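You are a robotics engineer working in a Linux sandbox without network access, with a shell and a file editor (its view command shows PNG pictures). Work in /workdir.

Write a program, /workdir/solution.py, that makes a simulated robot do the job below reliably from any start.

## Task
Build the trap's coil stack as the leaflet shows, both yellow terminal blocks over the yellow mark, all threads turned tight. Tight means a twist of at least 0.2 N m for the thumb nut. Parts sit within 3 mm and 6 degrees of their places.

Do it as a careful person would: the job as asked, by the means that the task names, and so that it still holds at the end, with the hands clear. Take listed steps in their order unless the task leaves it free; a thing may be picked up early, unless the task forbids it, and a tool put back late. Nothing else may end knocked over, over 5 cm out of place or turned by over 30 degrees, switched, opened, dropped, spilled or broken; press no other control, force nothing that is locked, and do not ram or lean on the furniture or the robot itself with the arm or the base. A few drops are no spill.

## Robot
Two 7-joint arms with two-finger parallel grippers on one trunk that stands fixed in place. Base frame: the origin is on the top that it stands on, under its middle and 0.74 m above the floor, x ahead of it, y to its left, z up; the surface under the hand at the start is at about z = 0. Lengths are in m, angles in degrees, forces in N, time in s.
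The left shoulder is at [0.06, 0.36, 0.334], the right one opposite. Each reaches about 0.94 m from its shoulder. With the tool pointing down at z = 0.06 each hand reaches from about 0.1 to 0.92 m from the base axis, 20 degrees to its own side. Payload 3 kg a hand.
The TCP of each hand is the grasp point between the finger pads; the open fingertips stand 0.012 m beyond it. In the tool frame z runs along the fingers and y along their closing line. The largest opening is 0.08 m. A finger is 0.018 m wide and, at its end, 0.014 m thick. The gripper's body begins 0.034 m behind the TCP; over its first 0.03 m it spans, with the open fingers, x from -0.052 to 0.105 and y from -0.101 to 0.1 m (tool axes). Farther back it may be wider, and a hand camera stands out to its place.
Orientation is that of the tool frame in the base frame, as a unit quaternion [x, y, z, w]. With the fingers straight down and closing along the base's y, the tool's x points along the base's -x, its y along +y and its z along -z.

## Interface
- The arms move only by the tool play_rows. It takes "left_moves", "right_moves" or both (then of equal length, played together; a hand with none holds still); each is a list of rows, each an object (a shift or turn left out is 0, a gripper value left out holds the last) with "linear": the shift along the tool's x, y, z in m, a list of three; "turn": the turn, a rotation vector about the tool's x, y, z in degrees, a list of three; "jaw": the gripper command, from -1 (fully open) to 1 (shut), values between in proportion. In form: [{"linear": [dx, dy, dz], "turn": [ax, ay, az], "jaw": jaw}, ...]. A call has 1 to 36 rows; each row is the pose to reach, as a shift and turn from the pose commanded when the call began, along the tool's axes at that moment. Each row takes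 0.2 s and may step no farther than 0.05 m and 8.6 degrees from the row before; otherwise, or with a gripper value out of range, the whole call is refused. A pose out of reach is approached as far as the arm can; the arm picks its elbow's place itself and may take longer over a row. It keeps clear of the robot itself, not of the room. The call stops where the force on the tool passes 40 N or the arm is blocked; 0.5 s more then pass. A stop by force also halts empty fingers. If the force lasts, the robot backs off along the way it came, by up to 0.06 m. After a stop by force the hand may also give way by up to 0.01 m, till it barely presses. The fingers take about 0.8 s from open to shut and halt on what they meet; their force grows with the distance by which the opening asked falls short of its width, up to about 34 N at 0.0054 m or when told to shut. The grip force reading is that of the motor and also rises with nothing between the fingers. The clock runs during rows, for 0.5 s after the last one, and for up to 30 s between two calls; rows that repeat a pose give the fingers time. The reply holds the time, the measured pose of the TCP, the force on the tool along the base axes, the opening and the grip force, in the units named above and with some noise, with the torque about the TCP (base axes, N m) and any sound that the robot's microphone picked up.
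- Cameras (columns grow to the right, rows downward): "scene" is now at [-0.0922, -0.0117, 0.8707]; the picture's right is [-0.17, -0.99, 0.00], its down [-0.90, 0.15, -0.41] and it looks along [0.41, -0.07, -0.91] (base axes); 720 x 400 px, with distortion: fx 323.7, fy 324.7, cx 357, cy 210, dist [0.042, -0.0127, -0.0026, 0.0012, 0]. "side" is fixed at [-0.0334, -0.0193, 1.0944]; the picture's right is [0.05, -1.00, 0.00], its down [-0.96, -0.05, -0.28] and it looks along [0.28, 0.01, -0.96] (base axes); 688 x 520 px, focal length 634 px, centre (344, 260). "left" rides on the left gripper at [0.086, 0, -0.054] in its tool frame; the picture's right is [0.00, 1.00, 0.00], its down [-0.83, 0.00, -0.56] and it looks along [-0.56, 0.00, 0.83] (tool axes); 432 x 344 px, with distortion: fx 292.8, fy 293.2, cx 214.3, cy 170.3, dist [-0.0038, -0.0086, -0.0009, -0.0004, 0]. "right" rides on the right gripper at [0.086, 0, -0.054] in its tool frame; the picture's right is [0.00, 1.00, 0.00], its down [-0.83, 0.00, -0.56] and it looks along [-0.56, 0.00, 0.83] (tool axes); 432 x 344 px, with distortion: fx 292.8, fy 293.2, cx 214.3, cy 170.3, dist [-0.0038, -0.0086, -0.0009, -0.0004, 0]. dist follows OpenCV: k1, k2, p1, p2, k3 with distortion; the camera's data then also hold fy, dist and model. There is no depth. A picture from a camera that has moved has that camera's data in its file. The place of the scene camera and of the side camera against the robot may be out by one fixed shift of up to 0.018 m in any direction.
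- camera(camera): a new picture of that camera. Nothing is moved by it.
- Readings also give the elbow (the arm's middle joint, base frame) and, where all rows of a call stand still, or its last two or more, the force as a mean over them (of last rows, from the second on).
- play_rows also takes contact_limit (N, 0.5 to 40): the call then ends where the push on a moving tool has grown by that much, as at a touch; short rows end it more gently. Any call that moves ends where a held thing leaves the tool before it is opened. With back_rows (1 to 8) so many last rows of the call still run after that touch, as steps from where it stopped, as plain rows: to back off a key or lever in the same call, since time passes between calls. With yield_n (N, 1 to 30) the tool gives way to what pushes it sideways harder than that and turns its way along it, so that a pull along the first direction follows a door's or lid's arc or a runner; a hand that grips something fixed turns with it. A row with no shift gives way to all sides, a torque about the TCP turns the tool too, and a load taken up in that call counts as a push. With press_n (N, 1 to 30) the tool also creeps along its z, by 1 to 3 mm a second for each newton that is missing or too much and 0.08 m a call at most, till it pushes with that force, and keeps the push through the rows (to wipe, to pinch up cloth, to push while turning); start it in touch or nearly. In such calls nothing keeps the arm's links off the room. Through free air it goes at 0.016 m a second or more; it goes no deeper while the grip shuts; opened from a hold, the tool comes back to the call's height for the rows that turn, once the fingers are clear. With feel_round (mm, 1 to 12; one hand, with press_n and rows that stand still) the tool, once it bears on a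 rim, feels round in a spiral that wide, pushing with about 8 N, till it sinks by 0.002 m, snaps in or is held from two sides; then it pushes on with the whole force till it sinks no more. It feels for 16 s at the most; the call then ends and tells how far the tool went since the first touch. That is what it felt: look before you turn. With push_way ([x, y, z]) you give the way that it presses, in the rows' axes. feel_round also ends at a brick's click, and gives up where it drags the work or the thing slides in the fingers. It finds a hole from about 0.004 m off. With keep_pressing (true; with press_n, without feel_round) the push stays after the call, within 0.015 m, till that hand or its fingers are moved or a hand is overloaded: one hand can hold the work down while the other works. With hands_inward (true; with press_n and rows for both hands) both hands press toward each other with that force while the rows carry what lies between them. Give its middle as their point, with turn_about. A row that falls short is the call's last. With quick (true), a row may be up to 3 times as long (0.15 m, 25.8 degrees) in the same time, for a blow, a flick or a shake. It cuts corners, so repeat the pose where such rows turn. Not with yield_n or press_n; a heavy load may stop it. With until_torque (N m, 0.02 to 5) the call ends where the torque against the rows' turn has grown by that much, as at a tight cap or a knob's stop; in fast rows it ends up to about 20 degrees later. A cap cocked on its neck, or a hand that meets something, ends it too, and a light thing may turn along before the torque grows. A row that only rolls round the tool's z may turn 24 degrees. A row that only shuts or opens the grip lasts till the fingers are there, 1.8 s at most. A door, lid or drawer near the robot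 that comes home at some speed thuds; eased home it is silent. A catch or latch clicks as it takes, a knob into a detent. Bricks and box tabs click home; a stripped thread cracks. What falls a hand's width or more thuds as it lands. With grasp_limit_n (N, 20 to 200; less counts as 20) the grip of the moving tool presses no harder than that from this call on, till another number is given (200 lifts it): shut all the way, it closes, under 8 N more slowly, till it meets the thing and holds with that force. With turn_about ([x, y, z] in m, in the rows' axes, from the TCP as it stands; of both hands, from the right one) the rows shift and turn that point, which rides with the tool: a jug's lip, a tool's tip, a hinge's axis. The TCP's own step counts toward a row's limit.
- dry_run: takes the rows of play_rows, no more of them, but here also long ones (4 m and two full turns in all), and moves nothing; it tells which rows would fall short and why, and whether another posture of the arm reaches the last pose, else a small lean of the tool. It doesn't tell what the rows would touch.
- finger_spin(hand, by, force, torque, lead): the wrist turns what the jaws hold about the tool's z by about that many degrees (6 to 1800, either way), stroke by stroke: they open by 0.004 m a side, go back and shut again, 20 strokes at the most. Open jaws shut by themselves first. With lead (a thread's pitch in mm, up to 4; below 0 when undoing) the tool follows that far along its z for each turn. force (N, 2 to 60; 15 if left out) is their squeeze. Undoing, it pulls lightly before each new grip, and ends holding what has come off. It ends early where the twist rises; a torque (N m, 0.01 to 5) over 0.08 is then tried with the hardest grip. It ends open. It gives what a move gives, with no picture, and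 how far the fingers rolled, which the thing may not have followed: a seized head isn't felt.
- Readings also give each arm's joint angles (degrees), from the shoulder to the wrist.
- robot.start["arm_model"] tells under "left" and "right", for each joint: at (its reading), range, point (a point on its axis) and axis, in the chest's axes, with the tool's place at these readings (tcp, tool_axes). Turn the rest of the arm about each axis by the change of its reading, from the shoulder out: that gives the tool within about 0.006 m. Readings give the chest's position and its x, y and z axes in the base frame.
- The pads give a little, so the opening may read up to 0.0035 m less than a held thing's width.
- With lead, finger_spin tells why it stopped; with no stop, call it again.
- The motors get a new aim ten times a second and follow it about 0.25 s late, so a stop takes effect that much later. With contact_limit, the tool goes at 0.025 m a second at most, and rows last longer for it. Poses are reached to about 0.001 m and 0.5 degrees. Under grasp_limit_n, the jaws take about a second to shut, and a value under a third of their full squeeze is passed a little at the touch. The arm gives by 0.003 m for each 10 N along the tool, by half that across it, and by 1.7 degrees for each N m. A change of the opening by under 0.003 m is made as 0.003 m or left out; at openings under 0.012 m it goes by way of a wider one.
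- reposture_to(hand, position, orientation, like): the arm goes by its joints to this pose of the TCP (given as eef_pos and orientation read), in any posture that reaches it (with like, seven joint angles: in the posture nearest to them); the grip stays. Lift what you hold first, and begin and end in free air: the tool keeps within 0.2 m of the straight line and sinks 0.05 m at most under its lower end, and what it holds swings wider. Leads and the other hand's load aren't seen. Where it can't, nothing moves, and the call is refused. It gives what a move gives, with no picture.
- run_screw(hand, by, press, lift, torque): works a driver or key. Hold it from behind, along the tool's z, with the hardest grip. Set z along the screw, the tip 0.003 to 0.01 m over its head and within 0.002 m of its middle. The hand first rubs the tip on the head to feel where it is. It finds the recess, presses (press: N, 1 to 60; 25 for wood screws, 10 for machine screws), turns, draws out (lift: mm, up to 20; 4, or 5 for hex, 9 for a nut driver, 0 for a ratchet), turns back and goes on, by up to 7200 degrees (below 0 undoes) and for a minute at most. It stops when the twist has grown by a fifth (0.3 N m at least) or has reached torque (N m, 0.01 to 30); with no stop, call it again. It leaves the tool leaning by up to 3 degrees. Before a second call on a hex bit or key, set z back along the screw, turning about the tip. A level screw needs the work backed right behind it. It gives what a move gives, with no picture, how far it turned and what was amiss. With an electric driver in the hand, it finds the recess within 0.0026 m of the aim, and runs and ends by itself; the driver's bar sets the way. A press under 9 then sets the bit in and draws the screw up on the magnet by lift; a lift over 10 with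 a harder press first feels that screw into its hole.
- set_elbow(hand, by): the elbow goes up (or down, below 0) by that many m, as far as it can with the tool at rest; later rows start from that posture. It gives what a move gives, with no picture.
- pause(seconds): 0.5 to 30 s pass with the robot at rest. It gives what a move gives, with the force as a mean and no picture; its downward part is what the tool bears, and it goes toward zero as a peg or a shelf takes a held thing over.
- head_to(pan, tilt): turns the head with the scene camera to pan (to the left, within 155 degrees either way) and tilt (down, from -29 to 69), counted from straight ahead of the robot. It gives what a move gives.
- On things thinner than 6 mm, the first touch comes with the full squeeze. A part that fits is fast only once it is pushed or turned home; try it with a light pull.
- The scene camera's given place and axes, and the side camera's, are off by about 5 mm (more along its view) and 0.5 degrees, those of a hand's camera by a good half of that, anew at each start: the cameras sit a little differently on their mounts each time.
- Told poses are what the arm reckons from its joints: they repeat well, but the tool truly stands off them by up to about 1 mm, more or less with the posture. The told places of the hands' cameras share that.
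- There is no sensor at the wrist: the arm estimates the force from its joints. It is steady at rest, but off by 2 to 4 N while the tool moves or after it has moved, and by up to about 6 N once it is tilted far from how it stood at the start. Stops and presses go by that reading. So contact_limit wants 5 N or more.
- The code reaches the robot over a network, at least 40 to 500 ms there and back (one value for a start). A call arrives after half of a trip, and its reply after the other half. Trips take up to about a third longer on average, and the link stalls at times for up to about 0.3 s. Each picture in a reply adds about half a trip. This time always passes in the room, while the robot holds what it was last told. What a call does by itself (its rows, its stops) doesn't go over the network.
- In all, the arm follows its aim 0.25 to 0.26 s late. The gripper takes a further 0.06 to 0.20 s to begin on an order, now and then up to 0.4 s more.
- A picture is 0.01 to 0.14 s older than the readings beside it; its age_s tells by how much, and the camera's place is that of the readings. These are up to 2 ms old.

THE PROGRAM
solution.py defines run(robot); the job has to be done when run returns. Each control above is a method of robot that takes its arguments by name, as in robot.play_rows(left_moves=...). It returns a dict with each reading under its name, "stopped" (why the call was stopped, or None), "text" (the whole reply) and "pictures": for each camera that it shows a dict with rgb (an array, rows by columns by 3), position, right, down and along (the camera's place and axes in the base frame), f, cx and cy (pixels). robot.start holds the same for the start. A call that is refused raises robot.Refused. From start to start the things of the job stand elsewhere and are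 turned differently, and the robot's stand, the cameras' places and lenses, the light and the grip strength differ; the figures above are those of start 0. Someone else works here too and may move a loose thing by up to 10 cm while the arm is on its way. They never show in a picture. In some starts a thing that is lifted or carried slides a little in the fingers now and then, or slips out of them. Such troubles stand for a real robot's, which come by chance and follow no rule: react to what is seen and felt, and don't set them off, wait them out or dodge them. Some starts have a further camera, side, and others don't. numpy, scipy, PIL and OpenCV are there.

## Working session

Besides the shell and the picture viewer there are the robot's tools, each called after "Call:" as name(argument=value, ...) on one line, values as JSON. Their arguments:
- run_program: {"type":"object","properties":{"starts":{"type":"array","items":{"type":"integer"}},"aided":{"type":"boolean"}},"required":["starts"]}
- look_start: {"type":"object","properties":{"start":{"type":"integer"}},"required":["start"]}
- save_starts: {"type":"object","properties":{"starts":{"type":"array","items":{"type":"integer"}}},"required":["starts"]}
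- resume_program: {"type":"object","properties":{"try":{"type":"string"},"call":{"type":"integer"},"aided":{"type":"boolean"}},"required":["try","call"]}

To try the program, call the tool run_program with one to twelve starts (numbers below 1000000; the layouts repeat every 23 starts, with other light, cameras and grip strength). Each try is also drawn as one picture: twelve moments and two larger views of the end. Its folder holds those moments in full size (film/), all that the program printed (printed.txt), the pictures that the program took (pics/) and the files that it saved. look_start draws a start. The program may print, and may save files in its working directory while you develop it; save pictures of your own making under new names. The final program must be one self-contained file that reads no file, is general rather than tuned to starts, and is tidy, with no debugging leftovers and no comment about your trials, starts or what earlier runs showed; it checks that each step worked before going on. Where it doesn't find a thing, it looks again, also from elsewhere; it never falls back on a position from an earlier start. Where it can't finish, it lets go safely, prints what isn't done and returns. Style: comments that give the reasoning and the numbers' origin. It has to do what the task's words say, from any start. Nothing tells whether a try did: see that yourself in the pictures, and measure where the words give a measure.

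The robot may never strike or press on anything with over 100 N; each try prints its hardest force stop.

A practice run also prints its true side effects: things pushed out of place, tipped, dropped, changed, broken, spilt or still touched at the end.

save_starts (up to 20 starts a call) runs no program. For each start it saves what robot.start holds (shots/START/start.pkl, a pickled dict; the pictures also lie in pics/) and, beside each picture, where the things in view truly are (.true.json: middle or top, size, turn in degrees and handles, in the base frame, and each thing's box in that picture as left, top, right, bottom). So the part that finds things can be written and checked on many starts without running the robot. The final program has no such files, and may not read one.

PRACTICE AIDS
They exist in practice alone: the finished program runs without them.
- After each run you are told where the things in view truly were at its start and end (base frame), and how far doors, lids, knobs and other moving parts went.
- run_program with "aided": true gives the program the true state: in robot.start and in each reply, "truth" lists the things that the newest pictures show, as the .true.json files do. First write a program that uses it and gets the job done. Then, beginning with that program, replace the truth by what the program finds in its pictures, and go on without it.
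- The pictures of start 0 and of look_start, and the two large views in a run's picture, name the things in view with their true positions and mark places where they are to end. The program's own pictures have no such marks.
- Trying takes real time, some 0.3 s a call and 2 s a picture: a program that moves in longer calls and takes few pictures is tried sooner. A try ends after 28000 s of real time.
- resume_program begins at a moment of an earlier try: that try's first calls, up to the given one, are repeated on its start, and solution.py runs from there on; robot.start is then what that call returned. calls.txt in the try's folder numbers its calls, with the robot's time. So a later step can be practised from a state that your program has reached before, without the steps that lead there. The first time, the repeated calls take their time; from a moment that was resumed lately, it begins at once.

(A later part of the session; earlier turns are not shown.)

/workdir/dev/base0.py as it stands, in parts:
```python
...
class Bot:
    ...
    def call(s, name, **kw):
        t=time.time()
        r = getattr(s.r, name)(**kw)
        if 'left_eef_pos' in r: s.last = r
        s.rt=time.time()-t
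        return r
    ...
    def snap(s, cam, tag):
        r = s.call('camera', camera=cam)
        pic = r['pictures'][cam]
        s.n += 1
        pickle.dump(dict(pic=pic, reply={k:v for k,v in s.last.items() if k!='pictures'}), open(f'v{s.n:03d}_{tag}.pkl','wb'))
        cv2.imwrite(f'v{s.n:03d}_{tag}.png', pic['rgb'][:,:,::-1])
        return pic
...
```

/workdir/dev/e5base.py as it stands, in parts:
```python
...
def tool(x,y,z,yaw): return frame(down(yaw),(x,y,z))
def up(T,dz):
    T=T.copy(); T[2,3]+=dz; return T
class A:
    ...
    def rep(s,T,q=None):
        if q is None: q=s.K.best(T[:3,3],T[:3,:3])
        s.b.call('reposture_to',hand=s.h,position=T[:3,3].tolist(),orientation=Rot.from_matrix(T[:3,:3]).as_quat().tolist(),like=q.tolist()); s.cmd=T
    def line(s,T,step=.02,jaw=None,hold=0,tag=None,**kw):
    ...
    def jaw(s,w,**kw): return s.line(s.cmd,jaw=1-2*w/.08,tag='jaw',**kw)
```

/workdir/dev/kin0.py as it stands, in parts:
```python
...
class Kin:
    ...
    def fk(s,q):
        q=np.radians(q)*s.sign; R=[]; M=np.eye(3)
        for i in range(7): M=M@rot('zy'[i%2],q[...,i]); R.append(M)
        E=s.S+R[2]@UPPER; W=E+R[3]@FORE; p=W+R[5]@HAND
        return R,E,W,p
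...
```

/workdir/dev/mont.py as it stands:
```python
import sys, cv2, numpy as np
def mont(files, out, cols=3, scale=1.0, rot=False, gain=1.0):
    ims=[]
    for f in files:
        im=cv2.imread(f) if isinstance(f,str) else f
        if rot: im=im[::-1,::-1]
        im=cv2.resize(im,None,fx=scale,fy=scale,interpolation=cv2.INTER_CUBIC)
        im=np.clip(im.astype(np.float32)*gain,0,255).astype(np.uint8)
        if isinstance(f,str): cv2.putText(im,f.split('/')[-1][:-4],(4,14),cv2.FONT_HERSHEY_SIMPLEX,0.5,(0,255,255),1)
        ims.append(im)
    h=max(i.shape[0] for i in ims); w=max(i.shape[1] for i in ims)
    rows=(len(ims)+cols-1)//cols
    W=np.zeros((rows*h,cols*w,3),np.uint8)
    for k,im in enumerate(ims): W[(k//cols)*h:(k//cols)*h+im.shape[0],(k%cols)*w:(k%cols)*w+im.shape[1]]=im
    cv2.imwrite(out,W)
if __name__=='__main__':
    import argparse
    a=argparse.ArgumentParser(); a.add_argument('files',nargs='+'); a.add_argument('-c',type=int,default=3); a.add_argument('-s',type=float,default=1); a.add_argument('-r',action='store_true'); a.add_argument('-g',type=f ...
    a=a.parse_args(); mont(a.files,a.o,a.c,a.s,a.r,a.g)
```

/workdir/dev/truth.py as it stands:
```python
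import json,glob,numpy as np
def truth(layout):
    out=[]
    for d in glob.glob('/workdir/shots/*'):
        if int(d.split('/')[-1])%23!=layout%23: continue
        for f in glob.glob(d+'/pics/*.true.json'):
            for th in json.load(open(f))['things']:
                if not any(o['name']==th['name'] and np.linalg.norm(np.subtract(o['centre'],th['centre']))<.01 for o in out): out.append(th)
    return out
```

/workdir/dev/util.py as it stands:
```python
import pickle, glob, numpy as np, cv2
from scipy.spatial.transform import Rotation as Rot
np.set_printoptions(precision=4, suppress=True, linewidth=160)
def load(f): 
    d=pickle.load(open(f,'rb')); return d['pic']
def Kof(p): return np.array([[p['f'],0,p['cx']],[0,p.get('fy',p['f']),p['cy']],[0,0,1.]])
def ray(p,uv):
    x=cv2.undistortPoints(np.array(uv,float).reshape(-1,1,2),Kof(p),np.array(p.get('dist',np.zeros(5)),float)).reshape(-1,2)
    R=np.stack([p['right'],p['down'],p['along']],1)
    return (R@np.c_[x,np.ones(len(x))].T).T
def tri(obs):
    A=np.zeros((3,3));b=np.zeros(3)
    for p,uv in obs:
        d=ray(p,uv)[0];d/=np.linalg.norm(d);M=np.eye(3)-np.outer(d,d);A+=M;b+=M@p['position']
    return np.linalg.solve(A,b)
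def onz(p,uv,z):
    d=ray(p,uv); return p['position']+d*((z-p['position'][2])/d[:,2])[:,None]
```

```bash
cd /workdir; cut -c1-230 runs/008_start0/printed.txt | head -62; python3 dev/mont.py runs/008_start0/v0*.png -c 6 -s 0.7 -g 1.2 -o pics/m.png
```

```text
down     t=10 z=17.7 e=[-0.2 -0.2 -0.3] a=[-0.2  0.2  0.1] F=[2.0, 0.3, 1.0] gap=0.0799 gf=0.1 
jaw      t=11 z=17.8 e=[-0.3 -0.1 -0.2] a=[-0.2  0.   0.1] F=[1.5, 0.4, 1.4] gap=0.0739 gf=33.3 
lift     t=14 z=200.5 e=[-0.6  0.   0.5] a=[0.  0.2 0. ] F=[1.0, -0.7, -1.7] gap=0.0739 gf=34.3 
over     t=21 z=128.3 e=[0.  0.2 0. ] a=[-0.1 -0.1  0.1] F=[0.8, 0.4, -2.5] gap=0.0739 gf=34.2 
enter    t=23 z=116.5 e=[-0.1  0.1  0.2] a=[-0.1 -0.1  0.1] F=[0.9, 0.6, -1.9] gap=0.0739 gf=33.9 
seat     t=28 z=31.4 e=[-0.1  0.2  3.4] a=[-0.1 -0.1  0.1] F=[1.4, 0.7, -1.8] gap=0.0739 gf=33.6 stopped in row 18 (right hand): the force on the tool changed by as much as was asked; the commanded pose now lies on the row's line,
time_s: 27.9 | left_eef_pos: [0.2996, 0.5003, 0.38] | left_orientation: [-0.002, 1.0, 0.0, 0.0] | left_contact_force: [0.1, -1.7, -0.2] | left_wrist_torque: [0.24, -0.29, -0.08] | left_finger_gap: 0.0799 | left_finger_force: 0.0 |
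jaw      t=29 z=31.5 e=[0.  0.  0.1] a=[0. 0. 0.] F=[1.3, 0.7, 1.4] gap=0.0799 gf=0.1 
out      t=32 z=200.6 e=[ 0.  -1.   0.6] a=[ 0.1 -0.   0. ] F=[0.4, -0.3, 2.0] gap=0.0799 gf=0.2 
down     t=40 z=17.8 e=[-0.7 -0.1 -0.2] a=[-0.1  0.1  0.1] F=[2.2, 1.7, 0.8] gap=0.0479 gf=0.1 
jaw      t=42 z=17.6 e=[ 0.1 -0.3 -0.4] a=[-0.1  0.1  0.1] F=[1.8, 2.0, 0.6] gap=0.0307 gf=33.9 
lift     t=45 z=199.8 e=[ 0.  -0.9 -0.2] a=[-0.1  0.2  0.1] F=[1.9, 0.7, 0.0] gap=0.0307 gf=33.8 
over     t=50 z=127.8 e=[-0.1  0.4 -0.5] a=[-0.2 -0.1  0.2] F=[0.3, -0.7, 0.8] gap=0.0307 gf=34.1 
enter    t=52 z=116.4 e=[-0.3  0.2  0.1] a=[-0.2 -0.1  0.2] F=[1.2, -0.3, 0.4] gap=0.0307 gf=33.7 
seat     t=56 z=53.5 e=[0.3 0.1 3.5] a=[-0.2 -0.1  0.2] F=[1.0, 0.5, 0.8] gap=0.0307 gf=33.8 stopped in row 14 (right hand): the force on the tool changed by as much as was asked; the commanded pose now lies on the row's line, as 
time_s: 56.3 | left_eef_pos: [0.2996, 0.5003, 0.38] | left_orientation: [-0.002, 1.0, 0.0, 0.0] | left_contact_force: [0.2, -2.0, -0.6] | left_wrist_torque: [0.28, -0.32, -0.09] | left_finger_gap: 0.0799 | left_finger_force: 0.2 |
jaw      t=58 z=53.4 e=[ 0.1  0.1 -0.1] a=[-0.  -0.2  0. ] F=[1.5, 0.6, 1.9] gap=0.0479 gf=0.0 
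out      t=60 z=199.9 e=[-0.6 -0.4 -0.1] a=[ 0.2 -0.   0. ] F=[1.2, 2.3, 0.7] gap=0.0479 gf=0.1 
down     t=70 z=180.6 e=[-1.000e-01 -2.000e-01  1.566e+02] a=[-0.1  0.1  0.2] F=[-0.1, -2.2, 0.4] gap=0.0399 gf=0.0 
jaw      t=72 z=180.5 e=[-1.000e-01 -2.000e-01  1.565e+02] a=[-0.1  0.1  0.2] F=[-0.2, -2.1, 0.5] gap=0.0 gf=9.2 
lift     t=75 z=356.8 e=[ -0.3  -0.2 156.8] a=[-0.1  0.   0.2] F=[-0.9, -2.7, -1.7] gap=0.0 gf=9.5 
over     t=82 z=78.1 e=[0.  0.1 0.1] a=[ 0.1 -0.1  0.2] F=[-0.1, -1.3, 0.2] gap=0.0 gf=9.8 
enter    t=84 z=65.7 e=[-0.3 -0.4 -0.3] a=[ 0.1 -0.1  0.2] F=[-1.6, -1.5, 0.1] gap=0.0 gf=9.8 
seat     t=85 z=64.1 e=[ 0.  -0.5  3.1] a=[ 0.1 -0.1  0.2] F=[-1.3, -2.3, 0.8] gap=0.0 gf=9.5 stopped in row 2 (left hand): the force on the tool changed by as much as was asked; the commanded pose now lies on the row's line, as f
time_s: 85.4 | left_eef_pos: [0.35, -0.0505, 0.0641] | left_orientation: [0.708, 0.707, 0.001, 0.0] | left_contact_force: [-1.3, -2.3, 0.8] | left_wrist_torque: [0.21, -0.21, 0.12] | left_finger_gap: 0.0 | left_finger_force: 9.5 |
jaw      t=87 z=64.0 e=[-0.1  0.  -0.1] a=[0. 0. 0.] F=[-1.1, -2.3, 0.4] gap=0.0399 gf=0.1 
out      t=89 z=199.5 e=[ 0.   1.  -0.5] a=[-0.1 -0.1 -0. ] F=[0.3, -1.6, -2.8] gap=0.0399 gf=0.1 
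down     t=100 z=30.9 e=[-0.3  0.3 -0.1] a=[ 0.   0.  -0.2] F=[1.6, 0.8, 1.7] gap=0.0337 gf=0.2 
jaw      t=102 z=31.0 e=[-0.2  0.3  0. ] a=[ 0.   0.  -0.2] F=[1.5, 0.8, 1.7] gap=0.0142 gf=34.2 
lift     t=105 z=199.9 e=[ 0.2 -0.3 -0.1] a=[ 0.   0.  -0.2] F=[0.6, 0.5, 1.4] gap=0.0142 gf=34.2 
over     t=110 z=141.6 e=[-0.4 -0.2  0.3] a=[ 0.1 -0.2  0.2] F=[1.8, 0.4, 1.8] gap=0.0142 gf=34.4 
enter    t=113 z=129.8 e=[-0.1  0.1  0.5] a=[-0.1 -0.1  0.2] F=[1.1, 1.2, 2.6] gap=0.0142 gf=33.7 
seat     t=116 z=75.3 e=[-0.1 -0.2  0.3] a=[-0.1 -0.1  0.2] F=[1.6, -0.5, 1.2] gap=0.0142 gf=33.6 

jaw      t=117 z=75.2 e=[-0.2 -0.4  0.2] a=[-0.1 -0.1  0.2] F=[1.7, -0.4, 1.5] gap=0.0343 gf=0.1 
out      t=120 z=200.6 e=[ 0.  -0.2  0.6] a=[ 0.2 -0.2  0.2] F=[0.2, 1.2, 1.7] gap=0.0343 gf=0.0 
down     t=127 z=31.2 e=[0.2 0.4 0.2] a=[-0.  -0.2  0.2] F=[1.0, 0.3, 1.0] gap=0.0343 gf=0.1 
jaw      t=128 z=30.8 e=[ 0.1  0.2 -0.2] a=[-0.  -0.2  0.2] F=[1.0, -0.1, 1.2] gap=0.0149 gf=34.1 
lift     t=131 z=200.6 e=[ 0.4 -0.3  0.6] a=[0.  0.  0.2] F=[1.2, 0.0, -0.1] gap=0.0149 gf=34.7 
over     t=136 z=141.6 e=[-0.1 -0.1  0.3] a=[0. 0. 0.] F=[1.0, -0.6, 1.0] gap=0.0149 gf=34.2 
enter    t=138 z=129.9 e=[ 0.3 -0.   0.6] a=[0. 0. 0.] F=[1.0, 0.2, 1.2] gap=0.0149 gf=33.9 
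seat     t=141 z=74.9 e=[ 0.1 -0.1 -0.1] a=[0. 0. 0.] F=[3.1, -0.2, 1.6] gap=0.0149 gf=34.3 

jaw      t=143 z=75.0 e=[-0.1 -0.2  0. ] a=[0. 0. 0.] F=[2.8, -0.3, 1.8] gap=0.034 gf=0.0 
out      t=145 z=200.1 e=[-0.3 -0.3  0.1] a=[0. 0. 0.] F=[2.1, -0.1, 1.1] gap=0.034 gf=0.1 
down     t=152 z=31.4 e=[-0.4 -0.1  0.4] a=[ 0.1 -0.1 -0.1] F=[0.6, 0.3, 1.8] gap=0.034 gf=0.0 
jaw      t=154 z=31.6 e=[-0.3 -0.1  0.6] a=[ 0.1 -0.1 -0.1] F=[0.4, 0.2, 2.3] gap=0.0149 gf=34.2 
lift     t=156 z=89.7 e=[-1.000e-01 -5.000e-01 -1.103e+02] a=[ 0.1 -0.1 -0.1] F=[1.1, -1.2, -0.4] gap=0.0 gf=26.3 stopped in row 4 (right hand): the held thing left the tool; the commanded pose is now the measured one
over     t=161 z=141.5 e=[ 0.  -0.7  0.2] a=[ 0.1 -0.2  0.2] F=[2.6, 0.4, 0.4] gap=0.0 gf=26.5 
enter    t=164 z=129.6 e=[ 0.2 -0.3  0.3] a=[ 0.1 -0.2  0.2] F=[2.4, 1.2, 1.1] gap=0.0 gf=26.7 
seat     t=165 z=119.5 e=[ 0.6  0.2 44.5] a=[ 0.1 -0.2  0.2] F=[3.7, 1.5, 1.2] gap=0.0 gf=26.8 stopped in row 4 (right hand): the force on the tool changed by as much as was asked; the commanded pose now lies on the row's line, as
time_s: 165.1 | left_eef_pos: [0.3001, 0.4999, 0.3798] | left_orientation: [0.0, 1.0, 0.0, 0.001] | left_contact_force: [0.3, -2.8, -0.4] | left_wrist_torque: [0.35, -0.07, 0.09] | left_finger_gap: 0.0399 | left_finger_force: 0.0 
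jaw      t=167 z=119.4 e=[-0.1  0.  -0.1] a=[0. 0. 0.] F=[3.3, 0.9, 0.6] gap=0.034 gf=0.0 
out      t=169 z=200.6 e=[ 0.1 -0.4  0.6] a=[0.1 0.  0. ] F=[-0.3, 0.7, -0.7] gap=0.034 gf=0.1 
Traceback (most recent call last):
  File "solution.py", line 135, in run
    job(R,'sleeve',tool(.113,.217,.031,150),.034,tool(*at(-.047,-.036),.075,45),.1063-.044,zs=.25)
    ~~~^^^^^^^^^^^^^^^^^^^^^^^^^^^^^^^^^^^^^^^^^^^^^^^^^^^^^^^^^^^^^^^^^^^^^^^^^^^^^^^^^^^^^^^^^^^
```

View /workdir/pics/m.png

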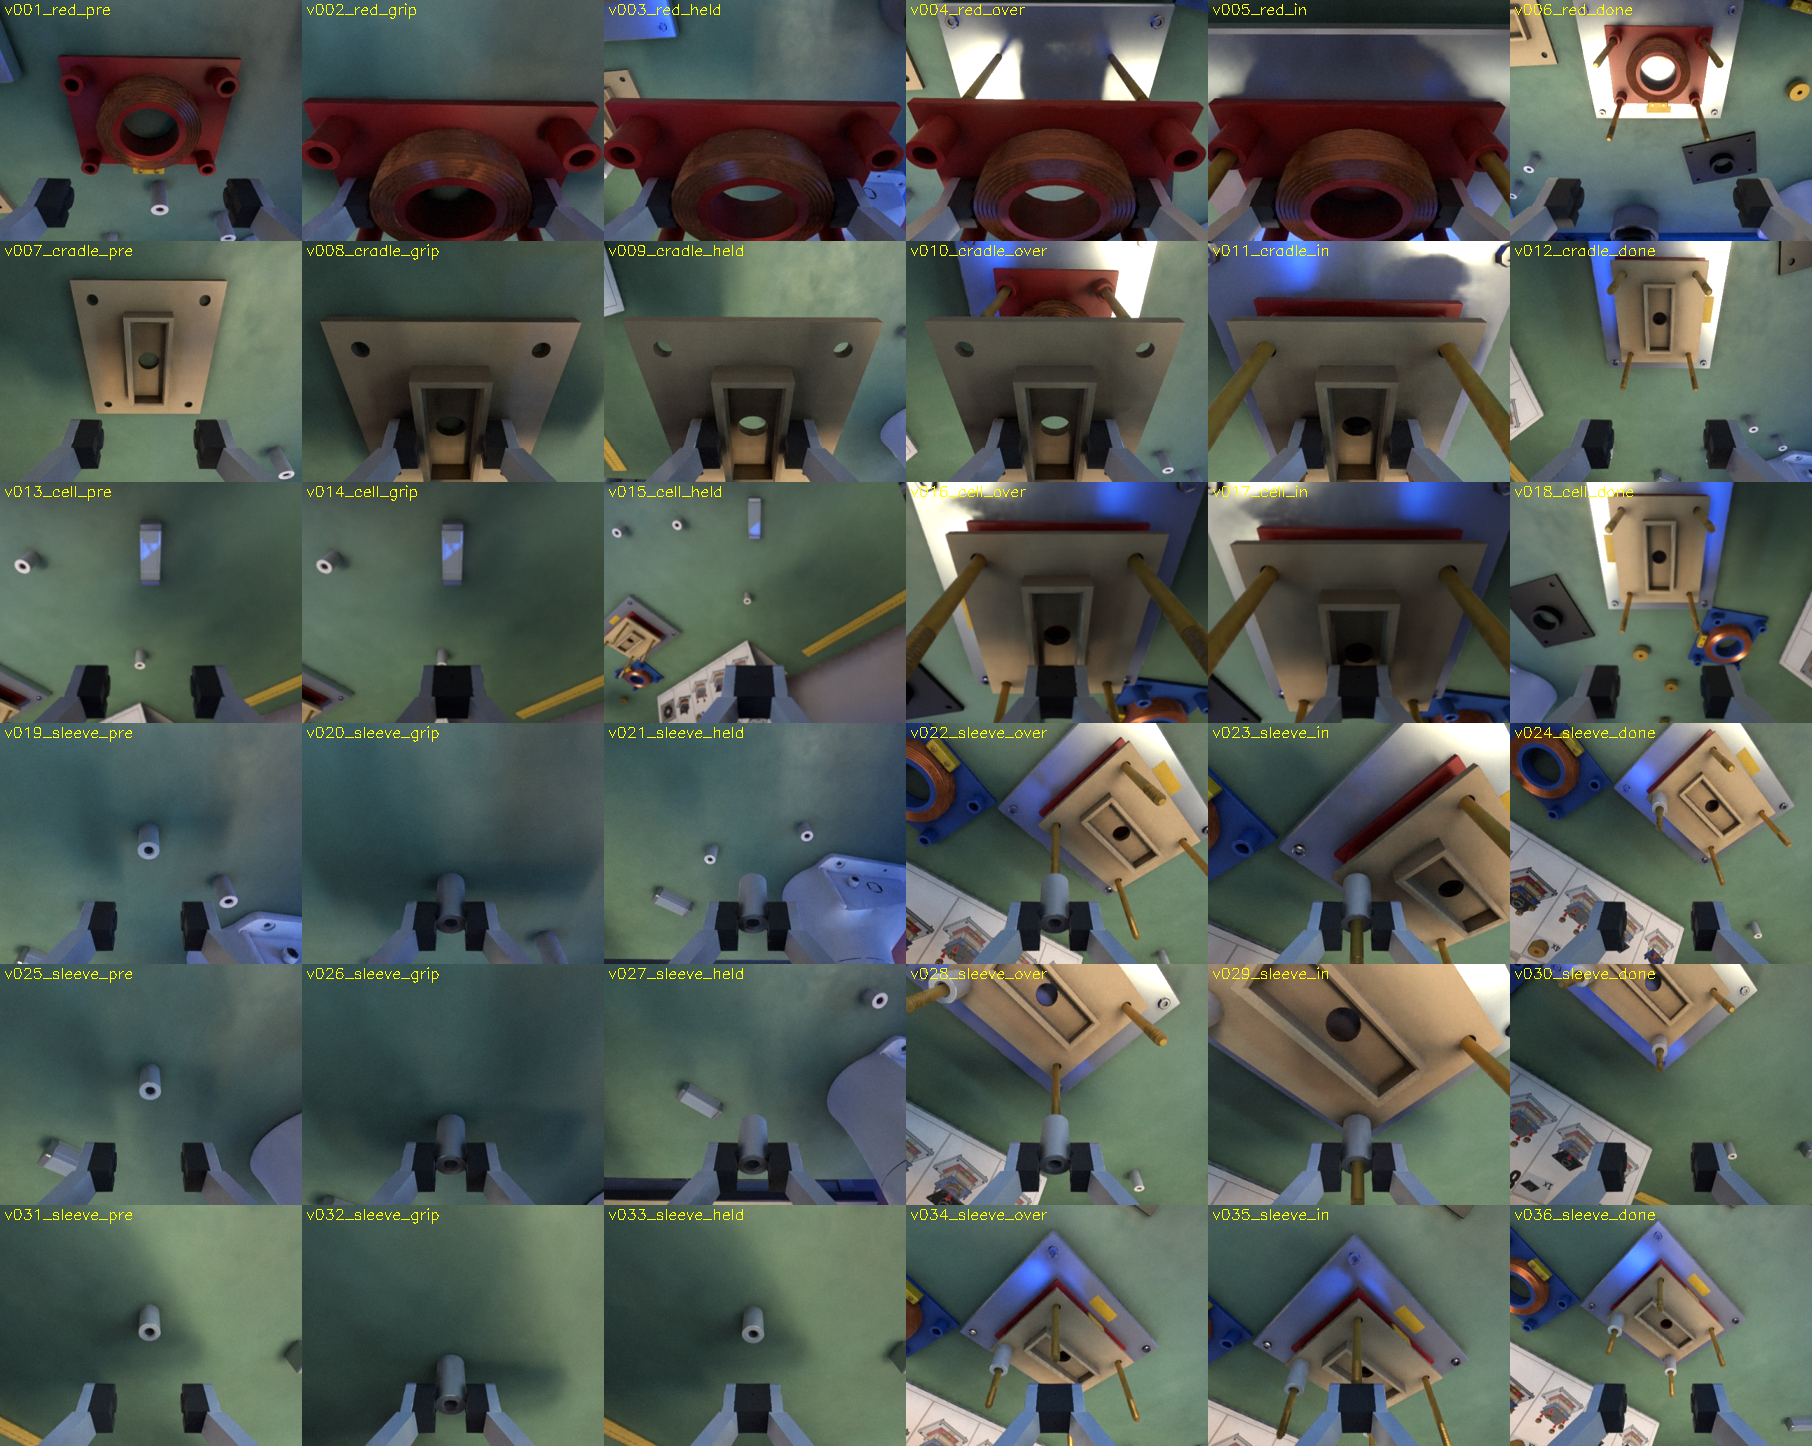

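```bash
cd /workdir; tail -5 runs/008_start0/calls.txt | cut -c1-200; cat > dev/e6.py <<'EOF'
def run(robot):
    b = Bot(robot); L=A(b,'left'); R=A(b,'right')
    B=(0.35,-0.05,-90.3)
    def at(x,y): c,s=math.cos(math.radians(B[2])),math.sin(math.radians(B[2])); return B[0]+c*x-s*y,B[1]+s*x+c*y
    def job(a,tag,P,w,Q,ztop,lim=200,zs=.2):
        a.rep(up(P,zs-P[2,3])); a.line(up(P,.06),jaw=1-2*w/.08); b.snap(a.h,tag+'_pre')
        a.line(P,step=.01); a.jaw(0,grasp_limit_n=lim); b.snap(a.h,tag+'_grip')
        a.line(up(P,zs-P[2,3]),tag='lift'); b.snap(a.h,tag+'_held')
        a.rep(up(Q,zs-Q[2,3])); a.line(up(Q,ztop+.004),step=.01); b.snap(a.h,tag+'_over')
        r=a.line(up(Q,max(ztop-.008,0)),step=.002,tag='enter',contact_limit=6)
        if not r['stopped']: r=a.line(up(Q,-.002 if tag!='sleeve' else 0),step=.005,tag='seat',contact_limit=7)
        b.snap(a.h,tag+'_in')
        if tag=='nut': return
        a.jaw(w); a.line(up(a.cmd,zs-a.cmd[2,3])); b.snap(a.h,tag+'_done')
    job(R,'sleeve',tool(.453,.249,.031,60),.034,tool(*at(.047,-.036),.076,45),.108-.045)
    job(R,'blue',tool(.46,-.211,.018,-102+90),.08,tool(*at(0,0),.087,B[2]+90),.108-.069)
    job(R,'clamp',tool(.18,-.159,.018,-74+180),.058,tool(*at(0,0),.109,B[2]+180),.108-.091,zs=.28)
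    job(R,'nut',tool(.503,-.369,.015,0),.044,tool(*at(.047,.036),.111,0),.108-.096)
    for k in range(3):
        r=b.call('finger_spin',hand='right',by=1800,force=15,torque=0.3,lead=1.0); print('\n'.join(l for l in r['text'].split('\n') if not l.startswith(('left','chest','head')))); print([k for k in r if not k.startswith(('left','right'))]); b.snap('right','spin')
EOF
cat dev/base0.py dev/kin0.py dev/e5base.py dev/e6.py > solution.py
```

```text
101 165.1 s play_rows
102 165.4 s camera
103 167.0 s play_rows
104 168.8 s play_rows
105 169.1 s camera
```

Call:
resume_program(try="008_start0", call=105)

```text
start 0: the program ran to its end; ended at 429 s after 70 calls; force stops 0; side effects: none; picture: runs/009_start0/film.png
truly, at the start (base frame, m): red coil middle [0.19, 0.079, 0.011], turned 177.0 degrees; blue coil middle [0.46, -0.211, 0.011], turned -102.0 degrees; cell cradle middle [0.396, 0.139, 0.008], turned -87.0 degrees; glass cell middle [0.329, 0.37, 0.011], turned 140.0 degrees; clamp plate middle [0.18, -0.159, 0.01], turned -74.0 degrees; spacer sleeve middle [0.113, 0.217, 0.014], turned 60.0 degrees; spacer sleeve middle [0.184, 0.161, 0.014], turned -23.0 degrees; spacer sleeve middle [0.452, 0.248, 0.014], turned -130.0 degrees; spacer sleeve middle [0.247, 0.258, 0.014], turned -50.0 degrees; thumb nut middle [0.361, -0.48, 0.008], turned -22.0 degrees; thumb nut middle [0.318, -0.237, 0.008], turned 8.0 degrees; thumb nut middle [0.503, -0.369, 0.008], turned -6.0 degrees; thumb nut middle [0.372, -0.331, 0.008], turned 15.0 degrees; leaflet middle [0.661, -0.055, 0.133], turned -89.0 degrees
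truly, at the end (base frame, m): red coil middle [0.35, -0.05, 0.025], turned -91.0 degrees; blue coil middle [0.463, -0.214, 0.011], turned -104.0 degrees; cell cradle middle [0.349, -0.049, 0.044], turned -90.0 degrees; glass cell middle [0.329, 0.37, 0.011], turned 140.0 degrees; clamp plate middle [0.18, -0.159, 0.01], turned -74.0 degrees; spacer sleeve middle [0.113, 0.217, 0.014], turned 60.0 degrees; spacer sleeve middle [0.386, -0.098, 0.055], turned -67.0 degrees; spacer sleeve middle [0.314, -0.097, 0.055], turned -156.0 degrees; spacer sleeve middle [0.386, -0.004, 0.055], turned -96.0 degrees; thumb nut middle [0.361, -0.48, 0.008], turned -22.0 degrees; thumb nut middle [0.318, -0.237, 0.008], turned 8.0 degrees; thumb nut middle [0.386, -0.097, 0.103], turned -7.0 degrees; thumb nut middle [0.372, -0.331, 0.008], turned 15.0 degrees; leaflet middle [0.661, -0.055, 0.133], turned -89.0 degrees
.6, 0.6, 1.1] gap=0.0 gf=23.9 
lift     t=233 z=474.7 e=[  3.8   4.4 194.7] a=[-0.5  0.3  0. ] F=[1.7, 0.5, 0.3] gap=0.0 gf=23.6 
enter    t=243 z=118.0 e=[-0.1 -0.1  0. ] a=[-0.2  0.1 -0. ] F=[0.7, 0.3, 2.3] gap=0.0 gf=23.4 
seat     t=244 z=107.5 e=[0.1 0.  0.5] a=[-0.2  0.1  0.1] F=[1.7, 1.0, 1.6] gap=0.0 gf=23.9 
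jaw      t=246 z=107.6 e=[ 0.  -0.2  0.6] a=[ 0.1 -0.1 -0. ] F=[2.0, 0.4, 1.4] gap=0.0584 gf=0.0 
jaw      t=257 z=14.9 e=[ 0.4  0.2 -0.1] a=[-0.1  0.1  0.2] F=[0.9, -0.8, 1.4] gap=0.0251 gf=33.9 
lift     t=260 z=199.5 e=[-0.4  0.3 -0.5] a=[0.  0.2 0.2] F=[0.7, -0.1, 1.3] gap=0.0251 gf=33.5 
enter    t=268 z=116.9 e=[0.4 0.2 1.9] a=[-0.1  0.2  0.2] F=[3.1, 0.7, 1.0] gap=0.0248 gf=34.2 stopped in row 7 (right hand): the force on the tool changed by as much as was asked; the commanded pose now lies on the row's line, as far along as the tool got
time_s: 329.1
right_eef_pos: [0.3859, -0.0969, 0.1149]
right_orientation: [0.503, 0.864, 0.006, -0.002]
right_contact_force: [2.0, 1.3, 0.5]
right_mean force: [1.8, 1.41, 0.53]
right_wrist_torque: [-0.17, 0.17, -0.05]
right_finger_gap: 0.0389
right_finger_force: 0.0
right_joint angles: [27.2, 4.1, 11.3, 153.3, -1.1, 22.2, 100.0]
right_elbow: [0.1441, -0.2981, 0.6428]
fingers rolled: 960.0
strokes: 6
['stopped', 'text', 'time_s', 'chest position', 'chest axes', 'head pan, tilt', 'fingers rolled', 'strokes', 'pictures']
time_s: 391.0
right_eef_pos: [0.3858, -0.0971, 0.113]
right_orientation: [0.506, 0.862, 0.003, 0.002]
right_contact_force: [2.2, 1.8, 0.6]
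right_mean force: [2.09, 1.86, 0.66]
right_wrist_torque: [-0.21, 0.23, 0.18]
right_finger_gap: 0.0399
right_finger_force: 0.1
right_joint angles: [26.7, 4.5, 11.7, 153.2, -2.7, 22.1, 101.7]
right_elbow: [0.1461, -0.2981, 0.643]
fingers rolled: 900.0
strokes: 6
['stopped', 'text', 'time_s', 'chest position', 'chest axes', 'head pan, tilt', 'fingers rolled', 'strokes', 'pictures']
time_s: 428.3
right_eef_pos: [0.3859, -0.0971, 0.1122]
right_orientation: [-0.108, 0.994, 0.001, 0.005]
right_contact_force: [1.6, -0.6, 1.9]
right_mean force: [1.58, -0.55, 1.81]
right_wrist_torque: [0.04, 0.24, 0.12]
right_finger_gap: 0.0389
right_finger_force: 0.0
right_joint angles: [21.3, 4.7, 16.8, 153.2, -4.2, 21.7, 29.6]
right_elbow: [0.1491, -0.2999, 0.6421]
fingers rolled: 340.0
strokes: 4
stopped: the twist at the wrist rose to the torque asked for
['stopped', 'text', 'time_s', 'chest position', 'chest axes', 'head pan, tilt', 'fingers rolled', 'strokes', 'pictures']
```

```bash
cd /workdir; cut -c1-200 runs/009_start0/printed.txt | head -18; python3 dev/mont.py runs/009_start0/v0*.png -c 6 -s 0.7 -g 1.2 -o pics/m.png
```

```text
jaw      t=178 z=31.1 e=[-0.1 -0.5  0.1] a=[-0.1 -0.1  0.1] F=[2.2, -0.5, 1.7] gap=0.0142 gf=33.9 
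lift     t=181 z=199.8 e=[ 0.7 -0.6 -0.2] a=[-0.1 -0.1  0.1] F=[1.1, 0.1, 0.7] gap=0.0142 gf=34.3 
enter    t=189 z=131.4 e=[0.3 0.1 0.4] a=[0.  0.  0.2] F=[2.6, 0.2, 2.6] gap=0.0142 gf=34.0 
seat     t=192 z=76.4 e=[0.2 0.  0.4] a=[0.  0.  0.2] F=[1.0, 1.3, 0.4] gap=0.0142 gf=33.8 
jaw      t=194 z=76.4 e=[ 0.1 -0.1  0.4] a=[0.  0.  0.2] F=[1.1, 1.2, 0.6] gap=0.0343 gf=0.0 
jaw      t=205 z=18.3 e=[-0.1 -0.4  0.3] a=[-0.  -0.1  0.1] F=[1.3, 0.0, 3.0] gap=0.0739 gf=33.6 
lift     t=207 z=116.0 e=[ -0.1  -0.1 -84. ] a=[ 0.1 -0.1 -0. ] F=[1.9, 0.7, 1.8] gap=0.0238 gf=0.1 stopped in row 6 (right hand): the held thing left the tool; the commanded pose is now the measured 
enter    t=214 z=117.7 e=[ 0.1  0.1 -0.3] a=[-0.1  0.  -0. ] F=[0.7, -0.4, 0.8] gap=0.0 gf=26.2 
seat     t=216 z=85.0 e=[ 0.2 -0.1  0. ] a=[-0.1  0.  -0. ] F=[1.4, -0.1, 1.9] gap=0.0 gf=26.6 
jaw      t=218 z=85.2 e=[ 0.2 -0.1  0.2] a=[-0.1  0.  -0. ] F=[1.1, -0.1, 1.7] gap=0.0795 gf=0.1 
jaw      t=229 z=212.5 e=[  1.4   3.1 194.5] a=[-0.2  0.1  0. ] F=[0.6, 0.6, 1.1] gap=0.0 gf=23.9 
lift     t=233 z=474.7 e=[  3.8   4.4 194.7] a=[-0.5  0.3  0. ] F=[1.7, 0.5, 0.3] gap=0.0 gf=23.6 
enter    t=243 z=118.0 e=[-0.1 -0.1  0. ] a=[-0.2  0.1 -0. ] F=[0.7, 0.3, 2.3] gap=0.0 gf=23.4 
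seat     t=244 z=107.5 e=[0.1 0.  0.5] a=[-0.2  0.1  0.1] F=[1.7, 1.0, 1.6] gap=0.0 gf=23.9 
jaw      t=246 z=107.6 e=[ 0.  -0.2  0.6] a=[ 0.1 -0.1 -0. ] F=[2.0, 0.4, 1.4] gap=0.0584 gf=0.0 
jaw      t=257 z=14.9 e=[ 0.4  0.2 -0.1] a=[-0.1  0.1  0.2] F=[0.9, -0.8, 1.4] gap=0.0251 gf=33.9 
lift     t=260 z=199.5 e=[-0.4  0.3 -0.5] a=[0.  0.2 0.2] F=[0.7, -0.1, 1.3] gap=0.0251 gf=33.5 
enter    t=268 z=116.9 e=[0.4 0.2 1.9] a=[-0.1  0.2  0.2] F=[3.1, 0.7, 1.0] gap=0.0248 gf=34.2 stopped in row 7 (right hand): the force on the tool changed by as much as was asked; the commanded pose 
```

View /workdir/pics/m.png

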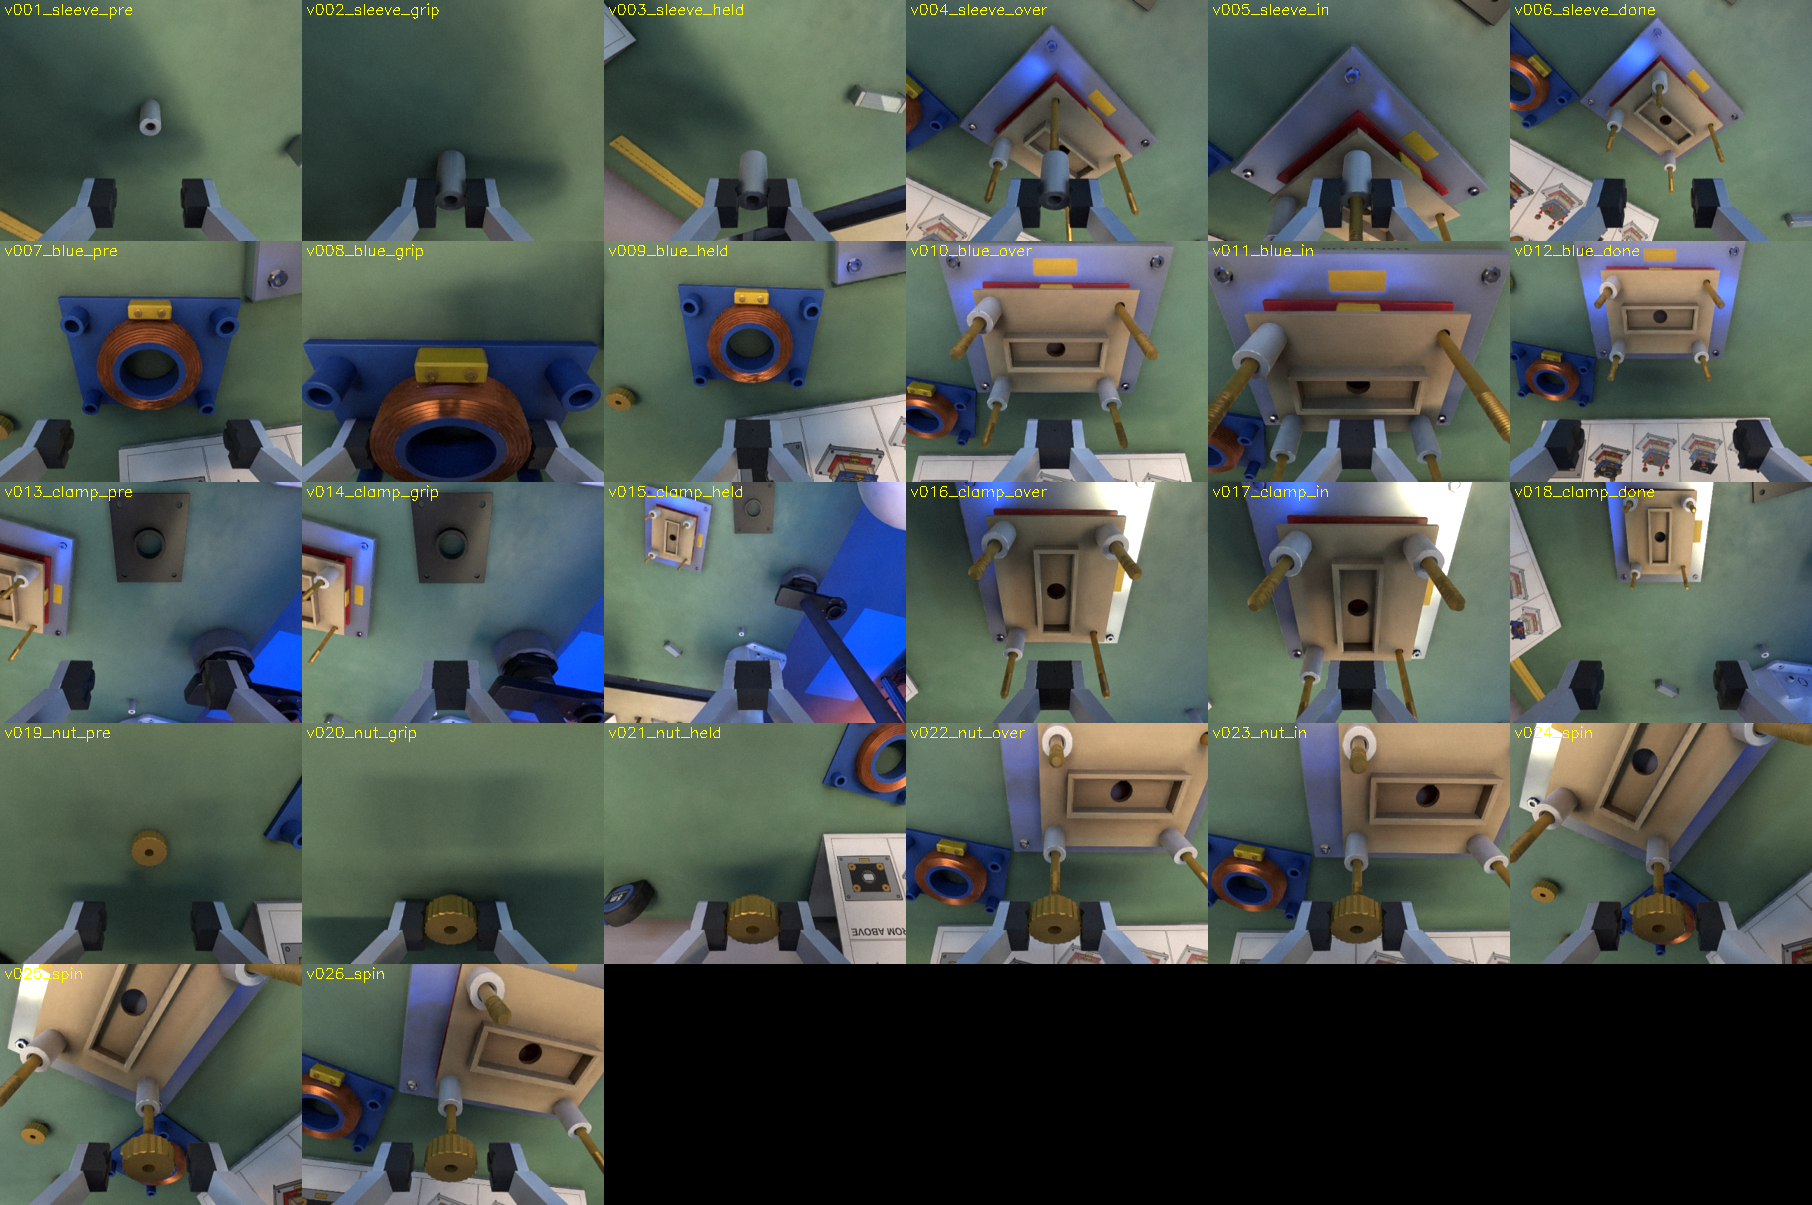

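```bash
cd /workdir; cat > /tmp/a.py <<'EOF'
import sys; sys.path.insert(0,'dev')
from util import *; import math
exec(open('dev/kin0.py').read())
from truth import truth
for s in range(23):
    st=pickle.load(open(f'shots/{s}/start.pkl','rb'))
    e=[np.linalg.norm(Kin(h).fk(np.array(st[h+'_joint angles']))[3]-st[h+'_eef_pos'])*1e3 for h in ('left','right')]
    T=truth(s); lf=[t for t in T if t['name']=='leaflet'][0]; tp=[t for t in T if t['name']=='tape measure']
    parts=[t for t in T if t['name'] not in('leaflet','tape measure','ruler')]
    d=min([np.hypot(*np.subtract(t['centre'],tp[0]['centre'])[:2])-t['size'][0]/2 for t in parts]) if tp else -1
    print(s,np.round(e,1),np.round(st['left_eef_pos'],2),np.round(st['right_eef_pos'],2),np.round(st['pictures']['scene']['position'],2),st['head pan, tilt'],lf['centre'][:2],lf['yaw'],tp[0]['centre'][:2] if tp else None,round(d,2),len(parts),sorted({t['name'] for t in T}-{t['name'] for t in truth(0)}))
EOF
python3 /tmp/a.py; python3 dev/mont.py runs/006_start0/v009*.png runs/006_start0/v010*.png runs/006_start0/v011*.png runs/009_start0/v015*.png -c 2 -s 2 -g 2.2 -o pics/m.png
```

```text
0 [1.  0.4] [0.55 0.14 0.38] [ 0.46 -0.3   0.36] [-0.09 -0.01  0.87] [-9.8, 65.6] [0.661, -0.055] -89.0 [0.69, -0.58] 0.27 13 []
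1 [1.  0.7] [0.49 0.31 0.32] [ 0.51 -0.07  0.39] [-0.09  0.    0.87] [3.8, 63.3] [0.644, 0.046] -94.0 [0.69, -0.48] 0.23 13 []
2 [0.4 0.6] [0.4  0.5  0.39] [0.61 0.02 0.37] [-0.09  0.02  0.87] [15.8, 64.0] [0.664, 0.149] -90.0 None -1 12 []
3 [0.5 0.6] [0.6  0.2  0.29] [ 0.48 -0.3   0.3 ] [-0.09 -0.    0.87] [-3.7, 65.5] [0.61, -0.107] -88.0 None -1 13 []
4 [0.5 0.6] [0.53 0.15 0.33] [ 0.61 -0.26  0.32] [-0.09 -0.01  0.87] [-10.9, 63.7] [0.64, -0.106] -88.0 [0.69, -0.58] 0.13 12 []
5 [1.1 0.3] [0.65 0.24 0.36] [ 0.58 -0.24  0.36] [-0.09 -0.01  0.87] [-6.2, 64.7] [0.658, -0.004] -88.0 None -1 13 []
6 [0.3 0.9] [0.48 0.38 0.39] [ 0.51 -0.1   0.35] [-0.09  0.02  0.87] [13.6, 66.6] [0.597, 0.109] -91.0 None -1 13 []
7 [0.6 0.2] [ 0.56 -0.04  0.34] [ 0.41 -0.44  0.34] [-0.09 -0.02  0.87] [-16.5, 64.5] [0.634, -0.2] -86.0 None -1 12 []
8 [0.4 0.4] [0.48 0.03 0.38] [ 0.41 -0.35  0.32] [-0.09 -0.02  0.87] [-15.4, 64.7] [0.646, -0.116] -94.0 None -1 13 []
9 [0.4 0.8] [0.47 0.48 0.29] [ 0.63 -0.01  0.3 ] [-0.09  0.03  0.87] [23.0, 63.8] [0.654, 0.166] -91.0 None -1 13 []
10 [0.4 0.5] [0.38 0.58 0.38] [0.58 0.04 0.34] [-0.09  0.02  0.87] [13.4, 64.2] [0.624, 0.183] -87.0 None -1 13 []
11 [0.4 0.6] [0.52 0.3  0.34] [ 0.58 -0.09  0.36] [-0.1  -0.01  0.87] [-11.6, 70.3] [0.624, -0.022] -94.0 None -1 13 []
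12 [0.6 1. ] [0.39 0.53 0.3 ] [0.56 0.09 0.38] [-0.09  0.01  0.87] [7.3, 67.2] [0.493, -0.156] -136.0 None -1 13 []
13 [0.3 0.6] [0.6  0.23 0.35] [ 0.64 -0.23  0.29] [-0.09  0.    0.87] [3.7, 67.2] [0.58, -0.052] -98.0 [0.69, -0.58] 0.25 13 []
14 [0.6 0.3] [0.46 0.32 0.33] [ 0.55 -0.08  0.29] [-0.09  0.    0.87] [0.7, 66.5] [0.657, 0.113] -89.0 None -1 13 []
15 [0.3 0.8] [0.35 0.46 0.29] [0.56 0.05 0.32] [-0.09  0.01  0.87] [10.0, 62.8] [0.66, 0.085] -89.0 None -1 13 []
16 [0.6 0.6] [0.56 0.08 0.31] [ 0.53 -0.34  0.34] [-0.09 -0.02  0.87] [-19.2, 64.8] [0.61, -0.092] -91.0 None -1 13 []
17 [0.9 0.3] [0.56 0.28 0.38] [ 0.52 -0.12  0.35] [-0.09 -0.    0.87] [-2.1, 63.3] [0.644, 0.03] -95.0 None -1 13 []
18 [0.2 0.5] [0.65 0.1  0.29] [ 0.45 -0.46  0.32] [-0.09 -0.01  0.87] [-9.3, 65.1] [0.66, -0.132] -91.0 [0.69, -0.68] 0.17 12 []
19 [0.3 0.9] [0.43 0.36 0.36] [ 0.48 -0.06  0.38] [-0.08  0.01  0.88] [5.7, 60.5] [0.597, -0.016] -91.0 None -1 13 []
20 [0.6 0.3] [0.56 0.12 0.31] [ 0.43 -0.35  0.29] [-0.09 -0.01  0.87] [-9.8, 64.9] [0.6, -0.137] -89.0 [0.69, -0.58] 0.19 13 []
21 [0.4 0.4] [0.46 0.47 0.34] [0.53 0.03 0.32] [-0.09  0.02  0.88] [17.4, 61.9] [0.613, 0.088] -90.0 None -1 12 []
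22 [0.9 0.1] [0.41 0.53 0.39] [0.56 0.07 0.35] [-0.09  0.02  0.87] [19.3, 64.2] [0.642, 0.068] -93.0 None -1 13 []
```

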